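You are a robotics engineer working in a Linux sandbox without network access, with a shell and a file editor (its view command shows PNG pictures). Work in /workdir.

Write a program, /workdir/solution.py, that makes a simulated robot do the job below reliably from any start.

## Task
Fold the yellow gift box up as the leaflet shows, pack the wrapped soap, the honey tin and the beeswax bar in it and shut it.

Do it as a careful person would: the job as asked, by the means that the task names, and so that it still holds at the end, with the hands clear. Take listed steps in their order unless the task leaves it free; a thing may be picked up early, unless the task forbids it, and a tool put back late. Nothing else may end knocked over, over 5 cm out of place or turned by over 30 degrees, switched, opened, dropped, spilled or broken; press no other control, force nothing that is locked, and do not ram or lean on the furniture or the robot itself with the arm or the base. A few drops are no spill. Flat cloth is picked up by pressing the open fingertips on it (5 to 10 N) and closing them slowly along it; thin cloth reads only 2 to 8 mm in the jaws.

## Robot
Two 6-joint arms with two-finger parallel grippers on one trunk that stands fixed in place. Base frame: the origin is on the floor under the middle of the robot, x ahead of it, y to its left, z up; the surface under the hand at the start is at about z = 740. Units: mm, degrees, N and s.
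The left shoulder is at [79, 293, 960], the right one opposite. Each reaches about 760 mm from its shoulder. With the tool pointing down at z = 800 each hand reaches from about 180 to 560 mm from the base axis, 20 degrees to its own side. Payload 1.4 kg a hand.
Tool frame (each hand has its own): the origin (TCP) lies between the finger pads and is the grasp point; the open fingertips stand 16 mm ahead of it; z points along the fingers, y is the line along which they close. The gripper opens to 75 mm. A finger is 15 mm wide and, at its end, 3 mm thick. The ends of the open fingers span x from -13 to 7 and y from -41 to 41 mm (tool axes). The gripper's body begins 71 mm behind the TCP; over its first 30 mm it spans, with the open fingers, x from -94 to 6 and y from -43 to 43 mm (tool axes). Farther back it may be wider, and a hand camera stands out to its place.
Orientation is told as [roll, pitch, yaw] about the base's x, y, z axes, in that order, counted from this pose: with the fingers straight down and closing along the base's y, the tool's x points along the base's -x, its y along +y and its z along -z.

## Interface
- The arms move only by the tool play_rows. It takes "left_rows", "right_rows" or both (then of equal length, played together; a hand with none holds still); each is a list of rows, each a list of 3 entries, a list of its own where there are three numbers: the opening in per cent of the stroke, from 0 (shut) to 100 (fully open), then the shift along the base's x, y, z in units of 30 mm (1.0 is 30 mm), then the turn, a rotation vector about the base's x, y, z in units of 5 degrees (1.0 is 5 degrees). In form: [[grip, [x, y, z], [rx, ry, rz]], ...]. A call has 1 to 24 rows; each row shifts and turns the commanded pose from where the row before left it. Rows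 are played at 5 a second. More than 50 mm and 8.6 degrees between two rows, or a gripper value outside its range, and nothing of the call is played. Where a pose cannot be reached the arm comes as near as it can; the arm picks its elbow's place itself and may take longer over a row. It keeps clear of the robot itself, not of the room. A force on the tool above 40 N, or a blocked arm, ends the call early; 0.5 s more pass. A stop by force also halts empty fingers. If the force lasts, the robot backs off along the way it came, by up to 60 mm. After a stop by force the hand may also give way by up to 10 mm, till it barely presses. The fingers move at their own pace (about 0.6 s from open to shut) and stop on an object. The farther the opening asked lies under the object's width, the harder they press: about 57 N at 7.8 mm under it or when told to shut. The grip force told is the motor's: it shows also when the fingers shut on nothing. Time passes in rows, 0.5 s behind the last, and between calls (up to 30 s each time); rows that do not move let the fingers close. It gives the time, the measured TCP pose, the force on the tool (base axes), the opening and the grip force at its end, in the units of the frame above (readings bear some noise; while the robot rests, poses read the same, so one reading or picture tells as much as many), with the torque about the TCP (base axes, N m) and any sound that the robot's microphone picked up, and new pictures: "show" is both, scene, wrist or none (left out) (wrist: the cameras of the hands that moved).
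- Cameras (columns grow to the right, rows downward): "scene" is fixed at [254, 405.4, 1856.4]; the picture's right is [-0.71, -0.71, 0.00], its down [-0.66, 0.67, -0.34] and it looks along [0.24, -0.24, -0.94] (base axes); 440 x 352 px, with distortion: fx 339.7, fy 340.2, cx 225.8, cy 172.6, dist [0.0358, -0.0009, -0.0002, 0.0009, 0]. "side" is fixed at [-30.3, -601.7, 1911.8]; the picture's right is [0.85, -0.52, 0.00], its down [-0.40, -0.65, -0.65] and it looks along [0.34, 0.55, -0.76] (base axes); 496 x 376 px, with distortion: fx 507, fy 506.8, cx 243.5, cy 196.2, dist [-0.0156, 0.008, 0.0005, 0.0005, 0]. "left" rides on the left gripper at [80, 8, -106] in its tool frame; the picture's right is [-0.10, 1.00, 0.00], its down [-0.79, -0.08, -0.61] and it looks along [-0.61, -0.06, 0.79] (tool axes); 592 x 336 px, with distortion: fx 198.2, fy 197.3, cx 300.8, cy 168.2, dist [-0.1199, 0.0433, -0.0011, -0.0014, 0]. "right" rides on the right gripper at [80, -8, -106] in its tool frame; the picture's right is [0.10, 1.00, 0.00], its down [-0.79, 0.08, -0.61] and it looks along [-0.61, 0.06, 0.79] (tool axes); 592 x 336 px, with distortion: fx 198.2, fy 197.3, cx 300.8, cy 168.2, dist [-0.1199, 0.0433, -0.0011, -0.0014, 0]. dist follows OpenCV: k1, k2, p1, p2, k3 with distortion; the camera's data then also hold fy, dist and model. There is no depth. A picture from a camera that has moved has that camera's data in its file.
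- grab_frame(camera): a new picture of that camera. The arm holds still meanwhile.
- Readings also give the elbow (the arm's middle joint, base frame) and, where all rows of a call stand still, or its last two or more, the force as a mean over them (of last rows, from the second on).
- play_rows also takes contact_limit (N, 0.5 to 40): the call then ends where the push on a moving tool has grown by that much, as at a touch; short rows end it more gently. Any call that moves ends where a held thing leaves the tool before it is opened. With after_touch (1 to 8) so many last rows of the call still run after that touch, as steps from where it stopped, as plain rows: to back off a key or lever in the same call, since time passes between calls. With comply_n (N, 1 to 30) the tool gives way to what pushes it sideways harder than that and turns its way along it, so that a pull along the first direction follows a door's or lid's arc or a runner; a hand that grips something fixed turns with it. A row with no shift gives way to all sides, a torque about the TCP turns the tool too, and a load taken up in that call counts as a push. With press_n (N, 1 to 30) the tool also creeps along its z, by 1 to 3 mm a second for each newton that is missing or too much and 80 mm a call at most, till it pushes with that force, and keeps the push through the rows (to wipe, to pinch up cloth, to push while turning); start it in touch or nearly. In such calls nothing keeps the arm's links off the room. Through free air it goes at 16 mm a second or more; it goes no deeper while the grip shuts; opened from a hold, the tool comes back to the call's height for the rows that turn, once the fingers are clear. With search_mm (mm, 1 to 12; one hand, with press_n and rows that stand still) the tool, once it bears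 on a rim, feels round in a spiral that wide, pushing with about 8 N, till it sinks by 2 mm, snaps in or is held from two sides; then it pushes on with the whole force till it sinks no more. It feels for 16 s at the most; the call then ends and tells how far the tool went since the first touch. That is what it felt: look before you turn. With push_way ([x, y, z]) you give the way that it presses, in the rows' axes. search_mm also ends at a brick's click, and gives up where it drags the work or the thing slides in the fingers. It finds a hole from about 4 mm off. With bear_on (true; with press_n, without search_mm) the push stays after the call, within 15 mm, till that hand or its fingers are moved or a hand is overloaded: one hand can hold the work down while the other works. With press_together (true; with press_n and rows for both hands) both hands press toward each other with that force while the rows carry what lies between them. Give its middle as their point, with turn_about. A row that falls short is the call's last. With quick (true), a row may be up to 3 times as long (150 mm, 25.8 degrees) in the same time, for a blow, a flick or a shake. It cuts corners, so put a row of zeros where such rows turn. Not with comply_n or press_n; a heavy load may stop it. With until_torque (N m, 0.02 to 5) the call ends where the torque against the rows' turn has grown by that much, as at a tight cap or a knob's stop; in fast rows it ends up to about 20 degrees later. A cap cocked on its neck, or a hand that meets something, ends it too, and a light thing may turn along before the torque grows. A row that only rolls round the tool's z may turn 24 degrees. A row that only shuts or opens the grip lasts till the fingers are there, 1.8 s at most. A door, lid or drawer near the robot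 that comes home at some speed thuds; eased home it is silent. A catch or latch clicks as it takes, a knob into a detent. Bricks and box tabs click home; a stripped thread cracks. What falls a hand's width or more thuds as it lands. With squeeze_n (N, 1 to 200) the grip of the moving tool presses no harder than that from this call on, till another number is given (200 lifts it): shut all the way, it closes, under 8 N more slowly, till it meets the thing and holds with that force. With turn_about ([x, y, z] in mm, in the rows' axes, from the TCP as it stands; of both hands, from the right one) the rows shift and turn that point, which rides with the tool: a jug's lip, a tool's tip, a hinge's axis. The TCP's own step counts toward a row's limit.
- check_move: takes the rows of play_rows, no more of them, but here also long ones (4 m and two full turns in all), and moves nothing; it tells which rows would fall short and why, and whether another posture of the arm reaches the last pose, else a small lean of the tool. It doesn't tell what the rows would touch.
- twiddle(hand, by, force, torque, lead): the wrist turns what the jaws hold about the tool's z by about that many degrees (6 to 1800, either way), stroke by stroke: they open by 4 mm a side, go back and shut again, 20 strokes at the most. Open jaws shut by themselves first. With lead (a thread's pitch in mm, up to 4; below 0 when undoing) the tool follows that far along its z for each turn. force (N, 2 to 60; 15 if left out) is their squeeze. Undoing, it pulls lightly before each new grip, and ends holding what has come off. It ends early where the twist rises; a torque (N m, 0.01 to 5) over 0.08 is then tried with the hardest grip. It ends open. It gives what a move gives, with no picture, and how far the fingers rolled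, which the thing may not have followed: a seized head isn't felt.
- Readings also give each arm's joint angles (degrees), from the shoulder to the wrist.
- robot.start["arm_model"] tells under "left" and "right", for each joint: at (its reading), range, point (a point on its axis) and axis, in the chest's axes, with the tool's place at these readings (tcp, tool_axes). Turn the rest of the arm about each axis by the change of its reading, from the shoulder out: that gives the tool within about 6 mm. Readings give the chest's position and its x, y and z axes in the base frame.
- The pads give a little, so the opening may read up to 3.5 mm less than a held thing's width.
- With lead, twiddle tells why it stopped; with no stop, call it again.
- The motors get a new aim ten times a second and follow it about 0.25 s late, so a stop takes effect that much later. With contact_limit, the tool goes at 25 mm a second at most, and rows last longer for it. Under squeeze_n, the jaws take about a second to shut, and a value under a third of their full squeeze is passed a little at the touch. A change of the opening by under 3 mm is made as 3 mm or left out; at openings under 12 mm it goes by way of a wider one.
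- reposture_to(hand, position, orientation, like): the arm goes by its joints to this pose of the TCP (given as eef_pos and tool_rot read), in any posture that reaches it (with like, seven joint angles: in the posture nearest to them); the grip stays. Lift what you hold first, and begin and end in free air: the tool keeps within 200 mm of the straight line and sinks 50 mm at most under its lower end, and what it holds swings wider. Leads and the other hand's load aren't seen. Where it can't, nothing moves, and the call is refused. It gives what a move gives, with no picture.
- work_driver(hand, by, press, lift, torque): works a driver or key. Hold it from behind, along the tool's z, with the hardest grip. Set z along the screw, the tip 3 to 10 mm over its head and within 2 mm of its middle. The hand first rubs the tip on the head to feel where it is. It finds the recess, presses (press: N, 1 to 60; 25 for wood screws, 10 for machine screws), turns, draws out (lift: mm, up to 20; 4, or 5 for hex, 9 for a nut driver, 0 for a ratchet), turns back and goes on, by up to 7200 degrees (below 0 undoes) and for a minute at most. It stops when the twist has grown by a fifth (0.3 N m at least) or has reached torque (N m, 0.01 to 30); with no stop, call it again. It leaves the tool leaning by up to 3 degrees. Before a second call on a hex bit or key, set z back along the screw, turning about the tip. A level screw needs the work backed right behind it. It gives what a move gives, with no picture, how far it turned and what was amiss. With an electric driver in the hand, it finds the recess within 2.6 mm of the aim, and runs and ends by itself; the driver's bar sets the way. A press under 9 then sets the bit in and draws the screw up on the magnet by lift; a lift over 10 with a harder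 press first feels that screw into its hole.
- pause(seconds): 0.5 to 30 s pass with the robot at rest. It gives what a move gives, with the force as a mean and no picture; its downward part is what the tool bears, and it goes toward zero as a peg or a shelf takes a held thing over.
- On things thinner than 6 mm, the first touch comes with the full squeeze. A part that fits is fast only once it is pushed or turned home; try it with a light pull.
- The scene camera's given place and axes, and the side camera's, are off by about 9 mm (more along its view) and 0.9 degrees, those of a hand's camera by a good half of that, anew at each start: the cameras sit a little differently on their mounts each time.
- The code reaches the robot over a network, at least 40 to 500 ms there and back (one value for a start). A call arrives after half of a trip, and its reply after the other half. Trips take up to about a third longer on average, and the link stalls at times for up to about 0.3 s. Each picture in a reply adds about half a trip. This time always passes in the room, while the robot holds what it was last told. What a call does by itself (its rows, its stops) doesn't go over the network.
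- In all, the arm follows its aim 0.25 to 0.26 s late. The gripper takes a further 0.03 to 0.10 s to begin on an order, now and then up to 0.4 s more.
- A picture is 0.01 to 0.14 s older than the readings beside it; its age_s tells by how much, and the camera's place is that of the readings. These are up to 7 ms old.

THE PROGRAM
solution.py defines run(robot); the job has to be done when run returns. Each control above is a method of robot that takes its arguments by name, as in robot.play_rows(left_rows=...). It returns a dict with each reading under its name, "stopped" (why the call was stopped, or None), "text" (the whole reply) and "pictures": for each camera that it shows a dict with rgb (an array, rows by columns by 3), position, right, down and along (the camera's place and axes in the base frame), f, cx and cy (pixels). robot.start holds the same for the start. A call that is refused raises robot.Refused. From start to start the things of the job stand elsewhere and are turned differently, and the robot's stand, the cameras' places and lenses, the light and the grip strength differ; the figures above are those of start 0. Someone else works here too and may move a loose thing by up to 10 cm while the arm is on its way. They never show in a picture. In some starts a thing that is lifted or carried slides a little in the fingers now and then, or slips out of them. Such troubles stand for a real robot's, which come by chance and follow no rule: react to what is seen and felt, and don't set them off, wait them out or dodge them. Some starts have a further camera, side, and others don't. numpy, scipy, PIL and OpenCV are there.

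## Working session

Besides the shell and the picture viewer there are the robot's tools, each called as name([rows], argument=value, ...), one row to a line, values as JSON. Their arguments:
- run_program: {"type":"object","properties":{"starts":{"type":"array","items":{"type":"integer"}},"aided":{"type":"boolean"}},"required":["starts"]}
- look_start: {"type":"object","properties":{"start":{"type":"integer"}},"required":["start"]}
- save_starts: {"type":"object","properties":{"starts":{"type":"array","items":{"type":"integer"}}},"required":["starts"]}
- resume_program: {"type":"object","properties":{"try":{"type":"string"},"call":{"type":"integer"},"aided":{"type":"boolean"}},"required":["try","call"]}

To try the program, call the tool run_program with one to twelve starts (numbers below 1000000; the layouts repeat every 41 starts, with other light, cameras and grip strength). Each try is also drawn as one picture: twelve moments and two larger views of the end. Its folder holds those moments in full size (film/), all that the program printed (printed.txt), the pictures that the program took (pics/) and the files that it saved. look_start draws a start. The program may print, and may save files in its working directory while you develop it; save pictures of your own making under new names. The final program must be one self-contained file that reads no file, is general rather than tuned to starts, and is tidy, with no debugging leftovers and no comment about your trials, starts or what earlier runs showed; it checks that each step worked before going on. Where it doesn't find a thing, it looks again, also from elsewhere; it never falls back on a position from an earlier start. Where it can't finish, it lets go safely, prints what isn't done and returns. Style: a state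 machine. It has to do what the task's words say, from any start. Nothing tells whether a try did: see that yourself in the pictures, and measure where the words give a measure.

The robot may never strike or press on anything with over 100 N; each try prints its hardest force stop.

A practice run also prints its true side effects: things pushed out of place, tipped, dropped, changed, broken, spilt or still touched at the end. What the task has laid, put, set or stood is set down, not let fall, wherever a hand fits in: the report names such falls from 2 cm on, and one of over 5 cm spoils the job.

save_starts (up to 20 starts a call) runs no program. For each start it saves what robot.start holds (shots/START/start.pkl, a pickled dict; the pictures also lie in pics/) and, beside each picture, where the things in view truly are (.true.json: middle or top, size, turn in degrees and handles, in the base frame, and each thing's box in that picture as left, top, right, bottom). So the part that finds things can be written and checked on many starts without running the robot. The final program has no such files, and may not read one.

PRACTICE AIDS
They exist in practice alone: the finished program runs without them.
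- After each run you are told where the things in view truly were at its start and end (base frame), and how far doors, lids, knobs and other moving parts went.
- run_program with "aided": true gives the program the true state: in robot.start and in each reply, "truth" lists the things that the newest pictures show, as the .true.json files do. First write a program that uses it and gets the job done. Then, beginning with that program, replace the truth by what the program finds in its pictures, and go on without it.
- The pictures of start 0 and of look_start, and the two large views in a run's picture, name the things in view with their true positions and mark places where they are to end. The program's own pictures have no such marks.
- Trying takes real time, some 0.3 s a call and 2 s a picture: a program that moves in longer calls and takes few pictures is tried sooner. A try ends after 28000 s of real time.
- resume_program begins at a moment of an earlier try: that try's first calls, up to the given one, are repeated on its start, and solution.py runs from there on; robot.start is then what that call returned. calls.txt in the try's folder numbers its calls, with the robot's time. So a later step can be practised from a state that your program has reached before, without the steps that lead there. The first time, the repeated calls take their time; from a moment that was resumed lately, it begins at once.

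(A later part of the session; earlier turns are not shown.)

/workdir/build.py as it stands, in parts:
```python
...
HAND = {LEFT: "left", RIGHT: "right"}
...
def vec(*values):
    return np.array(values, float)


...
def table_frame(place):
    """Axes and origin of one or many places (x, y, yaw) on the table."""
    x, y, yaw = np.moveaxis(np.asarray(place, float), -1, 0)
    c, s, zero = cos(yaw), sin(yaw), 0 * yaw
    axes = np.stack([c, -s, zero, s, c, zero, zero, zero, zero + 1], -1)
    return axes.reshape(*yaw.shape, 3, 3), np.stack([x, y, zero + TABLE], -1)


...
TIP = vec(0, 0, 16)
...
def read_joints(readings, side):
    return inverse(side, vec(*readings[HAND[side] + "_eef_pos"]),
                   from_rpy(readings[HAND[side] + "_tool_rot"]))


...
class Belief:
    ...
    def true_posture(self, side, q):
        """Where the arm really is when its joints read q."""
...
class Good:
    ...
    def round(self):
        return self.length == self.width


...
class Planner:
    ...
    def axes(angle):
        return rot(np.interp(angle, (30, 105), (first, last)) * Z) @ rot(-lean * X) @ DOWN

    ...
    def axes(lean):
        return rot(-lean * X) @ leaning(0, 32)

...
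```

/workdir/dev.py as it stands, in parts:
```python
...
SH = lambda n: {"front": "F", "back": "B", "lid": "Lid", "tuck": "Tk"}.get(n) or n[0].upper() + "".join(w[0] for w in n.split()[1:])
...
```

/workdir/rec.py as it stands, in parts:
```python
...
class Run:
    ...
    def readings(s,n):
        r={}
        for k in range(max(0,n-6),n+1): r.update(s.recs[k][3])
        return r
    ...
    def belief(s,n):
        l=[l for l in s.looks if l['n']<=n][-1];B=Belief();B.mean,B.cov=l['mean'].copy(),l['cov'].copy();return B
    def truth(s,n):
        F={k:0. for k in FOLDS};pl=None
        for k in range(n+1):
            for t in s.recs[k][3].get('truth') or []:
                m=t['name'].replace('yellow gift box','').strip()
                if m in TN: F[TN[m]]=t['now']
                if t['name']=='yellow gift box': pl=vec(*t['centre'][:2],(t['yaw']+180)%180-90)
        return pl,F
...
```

```bash
cd /workdir; for s in 0 8 16 21 25 29 30; do echo "== $s"; awk '/ROLL_WALL/{p=1} /PACK|FOLD_EARS 1 at \[472/{if(p)exit} p' runs/058_start$s/trace.txt | grep -v "fit\|repos\|begin" | sed 's/  */ /g; s/play_ //; s/; the commanded.*//' | cut -c1-170 | head -$([ $s = 21 -o $s = 25 ] && echo 27 || ([ $s = 30 ] && echo 22 || ([ $s = 29 ] && echo 75 || echo 36))); done
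```

```text
== 0
208 332.0 ROLL_WALL -1 at [458. 179. 10.] {'r': 'front'} | true F88 B51 Ro27 Rfe81 Rbe72 Lfe82 Lo34 Lbe72 Rw4
209 335.9 L10 g40.9/2.5 
211 335.9 look [1] dplace [-2.2 -0.3 0.2] Rbe 82/72 Lbe 78/72
212 338.4 L5 g40.9/2.5 Lw0 
213 339.6 L1 60 g2.2/2.5 B50 Lbe78 box[461. 180. 10.] t0 
214 341.2 L4 g1.9/2.5 B66 Lbe88 
215 342.3 R2 g1.9/2.5 F88 B66 Lfe81 box[461. 180. 10.] t1 
216 344.2 R5 200 g1.9/32.5 B66 Lfe79 
217 348.1 R16 g1.9/6.8 F85 
219 348.1 look [-1] dplace [-2.1 0.1 0.3] Rbe 82/72
220 353.9 R22 g1.9/62.0 Ro82 Rt4 Lbe90 Ri4 box[459. 181. 9.] t0 
221 356.1 L7 g1.9/62.0 B87 
222 362.2 R24 g1.9/24.2 Ro90 Rfe90 Rbe90 Rt88 Ri75 
223 364.1 R6 g1.9/8.4 Rt69 Ri111 Rw3 box[460. 181. 9.] t0 
224 365.4 R3 10 g1.9/9.0 
225 367.9 R9 3 g1.9/9.6 Rt82 Ri98 heard: click
226 369.4 R4 g2.2/9.6 Lo31 Lbe91 box[459. 181. 9.] t1 
227 370.7 R2 200 g1.9/21.7 Rt82 
228 372.0 R1 40 g1.9/9.0 Ri99 
229 373.1 R2 g1.9/9.0 
230 374.6 L4 g1.9/9.0 
231 376.5 L5 200 g31.9/9.0 F88 Lbe80 
231 376.5 ROLL_WALL 1 at [459. 180. 10.] {'r': 'wall'} | true F88 B88 Ro90 Rfe90 Rbe90 Lfe79 Lo31 Rt81 Lbe80 Ri99
232 377.7 R1 g31.9/9.0 box[459. 180. 9.] t0 
233 380.4 L10 g8.1/9.0 
235 380.4 look [1] dplace [-1.4 -1.8 1.1] Lbe 89/80
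236 386.2 L22 g61.4/9.0 Lo83 Lt4 Li4 
237 391.7 L24 g26.4/9.0 Lfe90 Lo90 Lbe90 Lt99 Li61 box[459. 178. 9.] t0 
238 393.6 L6 g8.4/9.0 Lt70 Li110 box[459. 177. 9.] t0 
239 395.4 L3 10 g9.0/9.0 
240 397.9 L9 3 g9.3/9.0 Lt82 Li98 box[459. 177. 10.] t0 heard: click
241 399.4 L4 g9.6/9.0 box[458. 179. 10.] t1 
242 400.7 L2 200 g22.3/8.7 Ro90 Rt81 Ri99 Li98 
243 402.0 L1 40 g9.0/8.7 Li98 box[457. 179. 10.] t0 
244 403.1 L2 g9.0/8.7 
245 404.2 R2 g9.0/8.7 
== 8
203 301.7 ROLL_WALL -1 at [439. 158. 10.] {'r': 'front'} | true Rfe81 F89 Ro28 Lfe82 Rbe72 B50 Lo33 Lbe70
204 305.1 L10 g41.0/2.3 
206 305.1 look [1] dplace [-0.2 0.2 0.3] Lfe 75/82 Rbe 82/72 Lbe 76/70
207 307.0 L5 g41.0/2.3 
208 308.0 L1 60 g2.0/2.3 B49 Lbe76 Lw1 box[439. 159. 11.] t0 
209 309.4 L4 g2.0/2.3 B66 Lbe88 
210 310.4 R2 g2.0/2.3 
211 312.2 R5 200 g2.0/32.4 Lfe79 
212 316.0 R16 g2.0/6.6 F85 
214 316.0 look [-1] dplace [-0.1 0.3 -0.5] Rbe 81/72
215 321.3 R22 g2.0/62.4 Rfe88 Ri4 Ro84 Rt4 
216 323.3 L7 g2.0/62.4 B87 
217 328.7 R24 g2.0/25.7 Rfe90 Ri73 Ro90 Rt88 Rbe90 box[438. 161. 10.] t0 
218 330.5 R6 g2.0/8.6 Ri111 Rt69 
219 331.7 R3 10 g2.0/9.0 
220 334.1 R9 3 g2.0/9.8 Ri98 Rt82 box[437. 161. 10.] t0 heard: click
221 335.5 R4 g2.0/9.8 Lo31 
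222 336.8 R2 200 g2.0/21.4 Rt82 box[438. 161. 10.] t0 
223 338.0 R1 40 g2.0/9.0 Ri99 
224 339.0 R2 g2.0/9.0 
225 340.4 L4 g2.0/9.0 
226 342.2 L5 200 g32.0/9.0 F87 Lbe79 
226 342.2 ROLL_WALL 1 at [439. 159. 10.] {'r': 'wall'} | true Rfe90 F87 Ri98 Ro90 Rt82 Lfe79 Rbe89 B87 Lo31 Lbe79
227 343.3 R1 g32.0/9.0 
228 346.3 L12 g8.2/9.0 box[439. 161. 10.] t0 
230 346.3 look [1] dplace [ 0.6 -1.5 0.2] Lbe 89/79
231 351.7 L22 g61.6/9.0 Lo82 Li4 Lt4 
232 357.1 L24 g26.1/9.0 Lfe90 Lo90 Li61 Lt99 Lbe90 box[439. 159. 10.] t0 
233 358.9 L6 g8.6/9.0 Li111 Lt69 box[439. 158. 10.] t0 
234 360.1 L3 10 g9.0/9.0 
235 362.4 L9 3 g9.4/9.0 Li99 Lt82 box[439. 159. 10.] t0 heard: click
236 363.9 L4 g9.4/9.0 box[438. 160. 10.] t1 
237 365.5 L2 200 g22.2/9.0 Ro90 Li98 box[438. 160. 11.] t0 
238 366.8 L1 40 g9.0/9.0 Li99 
239 367.9 L2 g9.0/9.0 
240 368.9 R2 g9.0/9.0 
== 16
266 410.9 ROLL_WALL -1 at [383. 38. -11.] {'r': 'front'} | true F89 Lo35 B54 Lfe82 Lbe73 Ro26 Rfe80 Rbe71 Lid-5 Rw3
266 410.9 carry right front [[412.0, 119.0, -5.0], [440.0, 200.0, 0.0]]
267 413.8 L5 g33.8/2.3 
268 417.2 R14 g33.8/2.3 Lo30 Lfe81 Ro23 Rfe78 box[427. 197. 0.] t0 
269 418.1 R1 g33.8/2.3 box[428. 197. 0.] t0 
270 419.9 L6 g41.0/2.3 
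272 419.9 look [1] dplace [ 9.3 0. -0.6] Lo 35/30 Lfe 75/81 Lbe 81/73
273 421.8 L5 g41.0/2.3 
274 422.8 L1 60 g2.3/2.3 Lbe80 box[428. 198. 0.] t0 
275 424.0 L3 g1.9/2.3 B66 Lbe88 
276 425.1 R2 g1.9/2.3 Ro24 
277 426.9 R5 200 g1.9/32.3 Ro26 Lid-6 
278 430.7 R16 g1.9/6.8 F85 
280 430.7 look [-1] dplace [10.4 -0.4 -0.7] F 90/85 Lfe 75/81
281 436.1 R22 g1.9/61.9 Ro82 Rfe88 Rt5 Ri4 box[427. 198. 0.] t0 
282 438.1 L7 g1.9/61.9 B87 box[427. 199. 0.] t0 
283 443.5 R24 g1.9/26.2 Ro90 Rfe89 Rbe89 Rt79 Ri82 box[428. 200. -1.] t0 
284 445.3 R6 g1.9/8.4 Rt68 Ri112 
285 446.5 R3 10 g1.9/9.1 
286 448.9 R9 3 g1.9/9.5 Rt77 Ri103 
287 450.5 R5 g1.9/9.5 Rt79 Ri101 
288 452.1 R5 g1.9/9.5 Rt80 Ri100 heard: click
289 454.3 R7 g2.3/9.5 Rt82 Ri99 
290 455.5 R2 200 g1.9/22.4 Rt81 
291 456.7 R1 40 g1.9/8.7 Ri100 
292 457.7 R2 g1.9/8.7 
293 459.1 L4 g1.9/8.7 
294 460.9 L5 200 g31.9/8.7 F88 Lbe79 
294 460.9 ROLL_WALL 1 at [438. 198. -1.] {'r': 'wall'} | true F88 Lo30 B88 Lfe81 Lbe79 Ro90 Rfe90 Rbe90 Lid-6 Rt81 Rw3 Ri100
295 462.0 R1 g31.9/8.7 
296 464.9 L11 g8.0/8.7 
298 464.9 look [1] dplace [10.9 -2. 0.1] Lfe 75/81 Lbe 89/79
299 470.2 L22 g61.6/8.7 Lo82 Lt4 Li4 
300 475.6 L24 g26.2/8.7 Lo90 Lfe90 Lbe90 Lt99 Li62 box[428. 199. -1.] t0 
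301 477.4 L6 g8.4/8.7 Lt70 Li110 box[428. 198. -1.] t0 
302 478.8 L3 10 g9.1/8.7 
== 21
201 327.6 ROLL_WALL -1 at [458. 180. 10.] {'r': 'front'} | true F89 Rfe81 Lfe83 Ro27 Lo34 B54 Rbe72 Lbe73 Lid-7 Rw4
202 331.7 L10 g41.0/2.4 
204 331.7 look [1] dplace [4.6 1.4 0.6] Lfe 75/83 Rbe 81/72
205 334.2 L5 g41.0/2.4 
206 335.3 L1 60 g2.0/2.4 Lbe77 box[453. 179. 9.] t0 
207 336.6 L3 g2.0/2.4 B67 Lbe89 
208 337.8 R2 g2.0/2.4 F89 Rfe80 Lfe82 B68 box[453. 179. 9.] t1 
209 339.7 R5 200 g2.0/32.4 Lfe80 B67 
210 343.7 R16 g2.0/6.8 F80 box[454. 179. 9.] t0 
212 343.7 look [-1] dplace [3. 1.9 0.7] F 85/80 Lfe 75/80 Rbe 81/72
213 349.7 R22 g2.0/61.6 Rfe87 Ro82 Rt5 Ri4 Lbe90 box[452. 179. 9.] t0 
214 351.8 L7 g2.0/61.6 B88 
215 357.4 R24 g2.0/25.8 Rfe89 Ro89 Rt63 Ri98 Rbe89 box[452. 180. 8.] t0 
216 359.4 R6 g2.0/8.4 Ro90 Rt65 Ri115 
217 360.7 R3 10 g2.0/8.8 
218 363.2 R9 3 g2.0/9.6 Rt64 Ri116 
219 364.9 R5 g2.0/9.4 
220 366.7 R5 g2.0/9.2 
220 366.7 TROUBLE the tab did not click ['roll_wall']
221 367.8 L2 g2.0/9.2 Rt64 
222 369.9 L6 200 g26.0/9.2 F80 Lbe82 
223 371.4 R3 g26.0/9.2 
224 373.6 R6 200 g26.0/33.4 F77 Ro89 Rt53 Lo31 Ri104 B75 Lbe72 box[404. 147. 9.] t28 
227 378.2 L10 g26.0/33.4 box[403. 147. 9.] t28 
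228 382.7 R19 g26.0/33.6 F75 Rt52 box[ 245. -323. -6.] t53 
229 382.7 grab_ scene g-1.0/-1.0 box[ 245. -324. -7.] t53 
230 382.7 grab_ side g-1.0/-1.0 box[ 245. -324. -7.] t53 
== 25
279 411.0 ROLL_WALL -1 at [458. 154. 10.] {'r': 'front'} | true F89 Lfe83 Rfe82 Lo34 Ro27 B52 Lbe73 Rbe73 Rw4
280 414.6 L10 g41.1/2.2 
282 414.6 look [1] dplace [ 3.7 0.2 -0.2] Lfe 75/83 Lbe 79/73 Rbe 82/73
283 416.6 L5 g41.1/2.2 
284 417.4 L1 g41.1/2.2 Lw1 
285 418.4 L1 60 g1.9/2.2 Lbe79 
286 419.6 L3 g1.9/2.2 B67 Lbe88 
287 420.7 R2 g1.9/2.2 
288 422.5 R5 200 g1.9/32.6 Lfe82 
289 426.3 R16 g1.9/6.7 F80 
291 426.3 look [-1] dplace [2.9 0.9 0. ] F 89/80 Lfe 75/82 Rbe 82/73
292 431.8 R22 g1.9/62.2 Ro83 Rt4 Lbe90 Ri3 box[451. 155. 9.] t1 
293 433.9 L7 g1.9/62.2 B88 
294 439.9 R24 g1.9/24.4 Rfe90 Ro90 Rt62 Rbe90 Ri102 box[452. 156. 9.] t0 
295 441.8 R6 g1.9/8.5 Rt63 Ri117 box[452. 157. 9.] t0 
296 443.0 R3 10 g1.9/8.9 box[452. 156. 9.] t0 
297 445.4 R9 3 g1.9/9.2 
298 447.0 R5 g1.9/9.2 
299 448.6 R5 g1.9/9.2 
299 448.6 TROUBLE the tab did not click ['roll_wall']
300 449.7 L2 g1.9/9.2 
301 451.9 L6 200 g25.9/9.2 
302 453.1 R3 g25.9/9.2 
303 455.1 R6 200 g25.9/33.3 Ro89 B75 Rt52 Lbe72 Ri104 box[400. 124. 14.] t26 
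306 459.4 L10 g25.9/33.3 box[399. 124. 14.] t26 
307 463.7 R18 g25.9/33.7 F77 Rt52 box[ 246. -320. -8.] t51 
308 463.7 grab_ scene g-1.0/-1.0 Lo32 box[ 246. -320. -8.] t51 
== 29
239 385.6 ROLL_WALL -1 at [438. 160. 10.] {'r': 'front'} | true Rfe83 Ro29 F89 Rbe72 B55 Rw3 Lfe83 Lo35 Lbe73 Lid-7
240 389.6 L10 g40.9/2.2 
242 389.6 look [1] dplace [ 9.1 -0.2 0.1] Rbe 82/72 Lfe 75/83 Lbe 80/73
243 391.9 L5 g40.9/2.2 
244 393.0 L1 60 g2.0/2.2 Lbe80 
245 394.4 L3 g2.0/2.2 B67 Lbe89 
246 395.6 R2 g2.0/2.2 
247 397.5 R5 200 g2.0/32.3 Lfe82 box[430. 160. 11.] t0 
248 401.4 R16 g2.0/6.6 F85 
250 401.4 look [-1] dplace [ 8.4 0.3 -0.6] F 92/85 Rbe 81/72 Lfe 75/82
251 407.2 R22 g2.0/61.8 Ri4 Rt5 Rfe88 Ro81 Lbe90 box[428. 160. 10.] t0 
252 409.3 L7 g2.0/61.8 B88 box[429. 160. 10.] t0 
253 414.9 R24 g2.0/25.1 Ri68 Rt92 Rfe90 Ro90 Rbe90 box[429. 161. 10.] t0 
254 416.8 R6 g2.0/8.6 Ri111 Rt69 box[430. 161. 10.] t0 
255 418.0 R3 10 g2.0/9.0 
256 420.5 R9 3 g2.0/9.7 Ri98 Rt83 box[429. 161. 10.] t0 heard: click
257 422.0 R4 g2.0/9.5 
258 423.5 R2 200 g2.0/21.6 Rt82 Lbe90 box[431. 160. 11.] t0 
259 425.0 R1 40 g2.0/8.8 Ri98 Lbe90 box[432. 159. 11.] t0 
260 426.1 R2 g2.0/8.8 
261 427.6 L4 g2.0/8.8 box[432. 160. 11.] t0 
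262 429.5 L5 200 g31.9/8.8 F88 
262 429.5 ROLL_WALL 1 at [438. 160. 10.] {'r': 'wall'} | true Ri98 Rt83 Rfe90 Ro90 F88 Rbe90 B88 Rw3 Lfe82 Lo34 Lbe89 Lid-7
263 430.7 R1 g31.9/8.8 
264 433.8 L12 g7.9/8.8 
266 433.8 look [1] dplace [ 6.8 -2.1 -0.4] Lfe 75/82
267 439.6 L22 g62.0/8.8 Lo83 Lt4 Li4 
268 445.1 L24 g26.4/8.8 Lfe90 Lo90 Lt99 Li61 Lbe90 box[432. 158. 11.] t0 
269 447.0 L6 g15.4/8.8 Ri96 Rt84 Lt76 Li96 box[432. 158. 11.] t1 
270 448.3 L3 10 g8.8/8.8 Lt72 Li109 box[430. 159. 11.] t1 
271 450.9 L9 3 g8.8/8.8 Lt72 Li108 
272 452.6 L5 g8.8/8.8 
273 454.2 L5 g8.8/8.8 
273 454.2 TROUBLE the tab did not click ['roll_wall']
274 455.5 L3 g8.8/8.8 
275 457.6 L6 200 g32.8/8.8 Lt76 Li103 
276 459.0 R2 g32.8/8.8 
277 461.2 R6 200 g32.8/33.0 Rt83 
280 467.3 R18 g32.8/33.0 
281 470.0 L10 g32.8/33.0 
285 470.0 look [1, -1] dplace [ 7.3 -0.5 0.3] Rw 4/3 Lfe 84/90 Lo 89/90 Li 96/102 Lbe 82/90 Lw 3/1 Lid -4/-7 Tk 1/0
285 470.0 ROLL_WALL 1 at [437. 158. 11.] | true Ri97 Rt83 Rfe89 Ro90 F88 Rbe90 B88 Rw3 Lfe90 Lo90 Lt77 Li102 Lbe90 Lid-7
286 477.4 R18 g32.8/33.0 
288 477.4 look [-1] dplace [ 7.2 -0.4 0.4] Lfe 84/90 Li 96/102 Lbe 83/90
289 480.1 R6 g32.8/33.0 
290 481.1 R1 g32.8/33.0 
291 482.7 R1 40 g32.8/8.8 Ri98 box[429. 161. 11.] t0 
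292 483.8 R2 g32.8/8.8 box[429. 161. 12.] t0 
293 486.4 L9 g7.3/8.8 
295 486.4 look [1] dplace [ 7.5 -0.3 -0.3] Lfe 84/90 Li 96/102 Lbe 83/90
296 492.1 L22 g62.3/8.8 
297 497.6 L24 g26.2/8.8 box[429. 160. 12.] t0 
298 499.6 L6 g8.6/8.8 Lt79 box[429. 159. 12.] t0 
299 500.9 L3 10 g9.2/8.8 
300 503.9 L9 3 g9.5/8.8 Lt81 Li100 box[428. 160. 12.] t0 heard: click
301 505.4 L4 g9.5/8.8 box[428. 160. 12.] t1 
302 506.6 L2 200 g21.6/8.8 Ro90 Li99 
303 507.9 L1 40 g8.8/8.8 Li100 
304 509.1 L2 g8.8/8.8 
305 510.2 R2 g8.8/8.8 
306 512.1 R5 200 g8.8/31.9 Rt82 
== 30
201 304.3 ROLL_WALL -1 at [458. 180. 10.] {'r': 'front'} | true Rfe84 F89 Lfe83 Ro34 Lo34 Rbe72 B54 Rw4 Lbe72 Lid-7
202 307.8 L9 g41.2/2.3 
204 307.8 look [1] dplace [-1.8 0.3 0.7] Rfe 78/84 Lfe 75/83 Rbe 80/72 Lbe 77/72
205 309.9 L5 g41.2/2.3 
206 311.1 L1 60 g2.1/2.3 Lbe77 
207 312.5 L3 g2.1/2.3 B68 Lbe88 
208 313.5 R2 g2.1/2.3 F88 Lfe82 B69 box[460. 179. 9.] t1 
209 315.4 R5 200 g2.1/32.2 Lfe81 B68 box[460. 179. 10.] t0 
210 319.2 R16 g2.1/6.4 F84 box[461. 179. 10.] t0 
212 319.2 look [-1] dplace [-3. 2. -0.3] Rfe 78/84 F 90/84 Lfe 75/81 Rbe 80/72
213 324.8 R22 g2.1/61.4 Rfe88 Ri4 Ro84 Rt4 Lbe89 box[459. 179. 9.] t0 
214 326.9 L7 g2.1/61.4 B89 box[460. 179. 9.] t1 
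215 332.3 R24 g2.1/24.6 Rfe90 Ri69 Ro90 Rt91 Rbe90 box[460. 180. 9.] t0 
216 334.7 R6 g2.1/8.5 Ri110 Rt70 Lbe90 box[459. 181. 8.] t0 
217 335.9 R3 10 g2.1/9.0 
218 338.9 R9 3 g2.1/9.4 Ri98 Rt83 Lo33 box[459. 182. 8.] t0 heard: click
219 340.4 R4 g2.1/9.4 box[459. 181. 8.] t1 
220 341.6 R2 200 g2.1/22.3 Rt82 Lbe90 box[460. 181. 9.] t0 
221 343.2 R1 40 g2.1/9.0 Ri98 box[461. 181. 9.] t0 
222 344.3 R2 g2.1/9.0 box[460. 181. 9.] t0 
223 345.7 L4 g2.1/9.0 
224 347.6 L5 200 g32.2/9.0 F88 Lbe83 
```

```bash
cd /workdir; cat > tp.py <<'EOF'
from rec import *
def tips(name,n0,n1,sides=(1,-1),frame=None):
    R=Run(name)
    for n in range(n0,n1+1):
        _,c,a,r=R.recs[n]
        if c=='grab_frame': continue
        B=R.belief(n);rd=R.readings(n);ax,o=table_frame(B.place if frame is None else frame);pl,F=R.truth(n);_,F0=R.truth(n-1);s=''
        for side in sides:
            h=HAND[side]
            if c=='play_rows' and h+'_rows' not in a: continue
            A=B.true_posture(side,read_joints(rd,side));tip=(A.tcp+A.axes@TIP-o)@ax;z=ax.T@A.axes[:,2];y=ax.T@A.axes[:,1]
            s+=' %s tip%s z%s y%s g%.1f F%s'%(h[0].upper(),tip,(z*100).round().astype(int),(y*100).round().astype(int),rd[h+'_finger_gap'],(vec(*rd[h+'_wrist_force'])@ax).round().astype(int))
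        ch=' '.join('%s%.0f'%(SH(k),v) for k,v in F.items() if abs(v-F0[k])>.5)
        if s: print(n,c[:2],s,ch,'CLICK'*('click' in r['text']),'STOP'*bool(r['stopped']))
if __name__=='__main__':
    for a in sys.argv[1:]:
        p=a.split(':');print('==',a);tips(p[0] if '_' in p[0] else sorted(glob.glob('runs/*_start'+p[0]))[-1][5:],int(p[1]),int(p[2]),{'L':(1,),'R':(-1,)}.get(p[3] if len(p)>3 else '',(1,-1)))
EOF
python3 tp.py 0:222:226:R 0:237:241:L 16:283:289:R 21:215:220:R 25:294:299:R 29:268:273:L 29:297:301:L 30:230:235:L
```

```text
== 0:222:226:R
222 pl  R tip[ 11.2 -76.4  30.7] z[ 55   1 -84] y[  0 100   1] g24.2 F[5 5 2] Rfe90 Rbe90 Ro90 Rt88 Ri75  
223 pl  R tip[ 11.2 -81.4  31.9] z[ 54   1 -84] y[  1 100   1] g8.4 F[0 0 0] Rw3 Rt69 Ri111  
224 pl  R tip[ 11.2 -81.3  32. ] z[ 54   1 -84] y[  1 100   1] g9.0 F[1 1 0]   
225 pl  R tip[ -0.1 -81.8   8.4] z[ 51   2 -86] y[  0 100   2] g9.6 F[ 4  1 10] Rt82 Ri98 CLICK 
226 pl  R tip[  3.  -81.9  14.1] z[ 52   1 -86] y[  0 100   1] g9.6 F[-7 -5 -3] Lbe91 Lo31  
== 0:237:241:L
237 pl  L tip[ 8.5 74.6 29. ] z[ 54   0 -84] y[  1 100   0] g26.4 F[-1 -1  2] Lfe90 Lbe90 Lo90 Lt99 Li61  
238 pl  L tip[ 8.5 81.4 31.4] z[ 54  -1 -84] y[  0 100  -1] g8.4 F[ 2 -1  0] Lt70 Li110  
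239 pl  L tip[ 8.4 81.3 31.4] z[ 54  -1 -84] y[  0 100  -1] g9.0 F[ 1  0 -1]   
240 pl  L tip[-0.5 83.  17.4] z[ 51  -1 -86] y[  1 100   0] g9.3 F[ 4 -1  6] Lt82 Li98 CLICK 
241 pl  L tip[ 1.3 83.9 24.4] z[ 52   0 -85] y[  0 100   0] g9.6 F[ 0 -1 -3]   
== 16:283:289:R
283 pl  R tip[ 10.8 -76.4  30.3] z[ 55   1 -84] y[  0 100   2] g26.2 F[2 3 1] Rfe89 Rbe89 Ro90 Rt79 Ri82  
284 pl  R tip[ 10.  -83.4  30.3] z[ 54   1 -84] y[  0 100   1] g8.4 F[ 3  5 -1] Rt68 Ri112  
285 pl  R tip[ 10.  -83.4  30.3] z[ 54   1 -84] y[  0 100   2] g9.1 F[2 3 0]   
286 pl  R tip[  1.3 -85.7   9.5] z[ 51   1 -86] y[  0 100   1] g9.5 F[ 1  4 11] Rt77 Ri103  
287 pl  R tip[ -0.6 -85.1   8.2] z[ 50   1 -87] y[ -1 100   1] g9.5 F[ 2  2 14] Rt79 Ri101  
288 pl  R tip[ -0.5 -85.4   7.9] z[ 50   1 -87] y[ -1 100   1] g9.5 F[ 1  1 16] Rt80 Ri100 CLICK 
289 pl  R tip[  3.6 -82.7  12.4] z[ 51   2 -86] y[  0 100   2] g9.5 F[-4 -4 -3] Rt82 Ri99  
== 21:215:220:R
215 pl  R tip[  7.7 -76.5  30.1] z[ 54   1 -84] y[  0 100   1] g25.8 F[2 3 2] Rfe89 Rbe89 Ro89 Rt63 Ri98  
216 pl  R tip[  7.3 -83.4  29.1] z[ 54   0 -84] y[  0 100   0] g8.4 F[5 4 0] Ro90 Rt65 Ri115  
217 pl  R tip[  7.2 -83.3  29. ] z[ 54   0 -84] y[  0 100   0] g8.8 F[1 0 0]   
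218 pl  R tip[ -1.9 -84.   10.2] z[ 50   1 -86] y[ -1 100   1] g9.6 F[ 1  0 10] Rt64 Ri116  
219 pl  R tip[ -4.4 -83.7   6.3] z[ 49   1 -87] y[ -1 100   1] g9.4 F[-1  0 12]   
220 pl  R tip[ -4.5 -83.7   6.2] z[ 49   2 -87] y[ -1 100   1] g9.2 F[ 3  3 13]   
== 25:294:299:R
294 pl  R tip[  6.3 -77.6  28.9] z[ 54   1 -84] y[  0 100   1] g24.4 F[-1 -1  0] Rfe90 Rbe90 Ro90 Rt62 Ri102  
295 pl  R tip[  7.  -84.6  28.7] z[ 54   0 -84] y[  0 100   1] g8.5 F[ 4  3 -1] Rt63 Ri117  
296 pl  R tip[  7.1 -84.6  28.6] z[ 54   0 -84] y[  0 100   1] g8.9 F[-2  0 -1]   
297 pl  R tip[ -2.7 -84.    8.8] z[ 50   1 -87] y[  0 100   1] g9.2 F[ 0 -1 11]   
298 pl  R tip[ -3.6 -83.4   8. ] z[ 50   1 -87] y[  0 100   1] g9.2 F[ 4  2 12]   
299 pl  R tip[ -4.  -83.7   7.5] z[ 49   1 -87] y[ -1 100   1] g9.2 F[ 0 -1 14]   
== 29:268:273:L
268 pl  L tip[ 9.6 76.1 28.9] z[ 55   0 -84] y[  0 100   0] g26.4 F[ 0 -1  3] Lfe90 Lbe90 Lo90 Lt99 Li61  
269 pl  L tip[ 9.  79.6 32.3] z[ 54  -2 -84] y[ -1 100  -3] g15.4 F[0 3 1] Lt76 Li96 Rt84 Ri96  
270 pl  L tip[ 6.5 84.5 30.6] z[ 54   0 -84] y[  0 100   0] g8.8 F[ 0  0 -1] Lt72 Li109  
271 pl  L tip[ 3.8 85.5 28.2] z[ 53   0 -85] y[  0 100   1] g8.8 F[ 0  1 17] Lt72 Li108  
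272 pl  L tip[ 2.5 86.8 27.3] z[ 53   1 -85] y[  0 100   1] g8.8 F[-1  1 22]   
273 pl  L tip[-2.  88.7 22.6] z[ 51   1 -86] y[  0 100   2] g8.8 F[-3  2 25]   
== 29:297:301:L
297 pl  L tip[ 2.8 82.6 24.3] z[ 53   1 -85] y[  0 100   1] g26.2 F[ 0 -1  0]   
298 pl  L tip[ 2.1 87.7 24.6] z[ 52   1 -85] y[  0 100   1] g8.6 F[ 3 -4  1] Lt79  
299 pl  L tip[ 2.  87.7 24.9] z[ 52   0 -85] y[  0 100   0] g9.2 F[ 1 -2  0]   
300 pl  L tip[-3.5 88.7 17.9] z[ 50   0 -86] y[  0 100   0] g9.5 F[ 4 -1  8] Lt81 Li100 CLICK 
301 pl  L tip[-0.3 87.6 21.1] z[ 52   0 -86] y[  0 100   0] g9.5 F[-3  0  0]   
== 30:230:235:L
230 pl  L tip[10.8 76.8 30.6] z[ 54  -1 -84] y[  1 100  -1] g26.5 F[-2  0  3] Lfe90 Lbe90 Lo90 Lt99 Li61  
231 pl  L tip[10.  78.6 32.8] z[ 54  -4 -84] y[  2 100  -4] g18.9 F[1 0 1] Lo89 Lt86 Li81  
232 pl  L tip[10.  78.7 32.8] z[ 54  -4 -84] y[  2 100  -4] g18.9 F[-1  1  0] Lt84 Li84  
233 pl  L tip[ 5.8 79.3 25.4] z[ 52  -3 -85] y[  2 100  -3] g20.2 F[ 3 -1 11] Li84  
234 pl  L tip[ 1.7 79.3 17.4] z[ 51  -3 -86] y[  2 100  -3] g21.4 F[ 4 -2 11]   
235 pl  L tip[ 5.  77.3 15.4] z[ 53  -4 -85] y[  1 100  -5] g22.3 F[2 0 1] Lt82 Li86  STOP
```

```bash
cd /workdir; for s in 21 25; do echo "== $s"; grep -v "look \[.*\] dplace [^A-Z]*$\|room\|CALIB\|SURV" runs/058_start$s/log.txt | awk '/FOLD_EARS/{exit} {print}' | cut -c1-170; done; grep -n "begin . *left raise_front\|begin right raise_front\|RAISE_BACK" runs/058_start{0,8,16,29,30}/log.txt | cut -c1-150
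```

```text
== 21
 45  63.7 CREASE_FRONT  at [481. 221.  -3.]  | true 
 45  63.7   begin left crease_front [34, 1, 35, 20]
 55  93.6 RAISE_FRONT  at [481. 221.  -3.]  | true F11
 56  99.4   begin right press [33, 70, 16]
 60 107.5   begin left raise_front [25, 70]
 75 131.1   fit ok ['scene', 'side', 'left'] 562/568 chi 32
 75 131.1   look [1] dplace [ 5.7 -0.6  0.5] F 83/80 Rfe -10/-1 Lfe 1/-1
 75 131.1 RAISE_BACK  at [493. 222. -10.]  | true F80
 75 131.1   begin left grip_front [45, 0, -1]
 78 135.1   look [1] dplace [ 5.9 -0.8  0.5] Rfe -8/-1
 80 140.0   carry left front [[476.0, 241.0, -20.0], [460.0, 260.0, -30.0]]
 82 143.4   begin right raise_back []
 85 145.1   look [-1] dplace [ 5.3 -1.7  0.7] Rfe -8/-1
 89 154.2   begin left press [0, 140, 18]
 94 159.3   look [1] dplace [ 5.9 -1.5  0.3] F 85/80 Rfe -8/-1 B 13/4 Lid -0/6
103 181.9   look [-1] dplace [5.5 0.5 0.8] Rfe -7/-1 B 65/65
== 25
 44  54.8 CREASE_FRONT  at [469. 154.  32.]  | true 
 44  54.8   begin left grip_flat [0]
 48  64.7   carry left flat [[454.0, 134.0, 32.0], [439.0, 114.0, 7.0]]
 55  73.3   look [1] dplace [ 5.1 -1.4 -0.7] F -0/0
 55  73.3 CREASE_FRONT  at [440. 119.  31.]  | true 
 55  73.3   begin left crease_front [43, 1, 35, 22.0]
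 66 102.2 RAISE_FRONT  at [440. 119.  31.]  | true F18
 67 107.6   begin right press [33, 75, 16]
 71 114.7   begin left raise_front [16, 45]
 87 137.5   look [1] dplace [ 5.3 -1.7 -0.4] F 20/19 Lfe -3/0 Rfe -4/0
 87 137.5 RAISE_FRONT  at [442. 123.  27.]  | true F19
 88 141.6   begin right press [33, 75, 16]
 92 145.7   begin left raise_front [25, 45]
109 169.4   fit ok ['scene', 'side', 'left'] 570/597 chi 31
109 169.4   look [1] dplace [ 5.3 -1.9  0.2] F 19/19 Lfe 1/0 Rfe -20/0
109 169.4 RAISE_FRONT  at [450. 132.  19.]  | true F19
110 172.9   begin right press [33, 75, 16]
113 174.1   look [-1] dplace [ 5.4 -1.7  0.2] Rfe -18/0
114 177.2   begin left raise_front [25, 45]
117 178.2   look [1] dplace [ 5.6 -1.6  0.2] Rfe -17/0
129 199.1   look [1] dplace [ 5.5 -1.8  0.2] F 19/19 Lfe 2/0 Rfe -4/0
129 199.1 RAISE_FRONT  at [457. 137.  14.]  | true F19
130 202.8   begin right press [33, 75, 16]
134 206.9   begin left raise_front [25, 70]
150 229.7   fit ok ['scene', 'side', 'left'] 523/536 chi 36
150 229.7   look [1] dplace [ 5.4 -1.7  0.2] F 83/80 Lfe 12/-1 Rfe -7/-1
150 229.7 RAISE_BACK  at [468. 144.   6.]  | true F80
150 229.7   begin left grip_front [45, 0, -1]
153 232.8   look [1] dplace [ 5.5 -1.4  0.1] Lfe 13/-1 Rfe -7/-1
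156 237.7   carry left front [[444.0, 152.0, -7.0], [420.0, 160.0, -20.0]]
158 240.6   begin right raise_back []
161 242.4   look [-1] dplace [ 5.8 -1.5 -0.5] Lfe 13/-1
165 250.9   begin left press [0, 140, 18]
170 255.8   look [1] dplace [ 4.9 -0.3 -0. ] F 88/80 Lfe 13/-1 B 13/4 Lid 0/6
179 277.6   look [-1] dplace [ 4.5 -0.4 -0.1] F 85/80 B 60/59 Lid 0/7
runs/058_start0/log.txt:20: 87 147.9 RAISE_BACK  at [402. 181. -12.]  | true F84 Rfe-6 Lfe-6
runs/058_start8/log.txt:15: 80 127.5 RAISE_BACK  at [427. 118. -15.]  | true Rfe-7 F85 Lfe-7
runs/058_start16/log.txt:40:139 230.1 RAISE_BACK  at [425. 248.  -9.]  | true F85 Lfe-8 Rfe-8
runs/058_start29/log.txt:30:114 195.3 RAISE_BACK  at [428. 270. -20.]  | true Rfe-6 F84 Lfe-6
runs/058_start30/log.txt:15: 77 124.5 RAISE_BACK  at [455.  84.  -5.]  | true F83
```

```bash
cd /workdir && wc -l src/*.py && ls
```

```text
   338 src/a_geom.py
   463 src/b_vision.py
   415 src/c_motion.py
   316 src/d_ops.py
   835 src/e_job.py
  2367 total
__pycache__
all.sh
b.sh
body.py
body2.py
body3.py
build.py
c30.py
cal1.pkl
cal1.py
cal2.pkl
cal2.py
cal3.py
d1.py
d10.py
d11.py
d12.py
d2.py
d3.py
d4.py
d5.py
d6.py
d7.py
d8.py
d9.py
dev.py
devtest.py
dry.py
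dump0.py
e1.py
e10.py
e11.py
e12.py
e13.py
e14.py
e15.py
e16.py
e17.py
e18.py
e19.py
e2.py
e20.py
e21.py
e22.py
e23.py
e24.py
e25.py
e26.py
e27.py
e28.py
e3.py
e4.py
e5.py
e6.py
e7.py
e8.py
e9.py
ed.py
fing.pkl
fing.py
fr.py
g1.py
geo0.py
handview.py
kin.py
lay.py
leaf.py
mk.sh
mont.py
o1.py
o2.py
o3.py
o4.py
o5.py
o6.py
o7.py
o8.py
outl.py
outl2.py
pics
reach.py
rec.py
runs
shots
slot.py
solution.py
src
start0
stiff.py
stub.py
sw.py
t1.py
t2.py
t3.py
t4.py
tp.py
tri.py
tv.py
v
v1.py
x1.py
xbox.py
xcal.py
xlib.py
xlib2.py
xops.py
xvec.py
```

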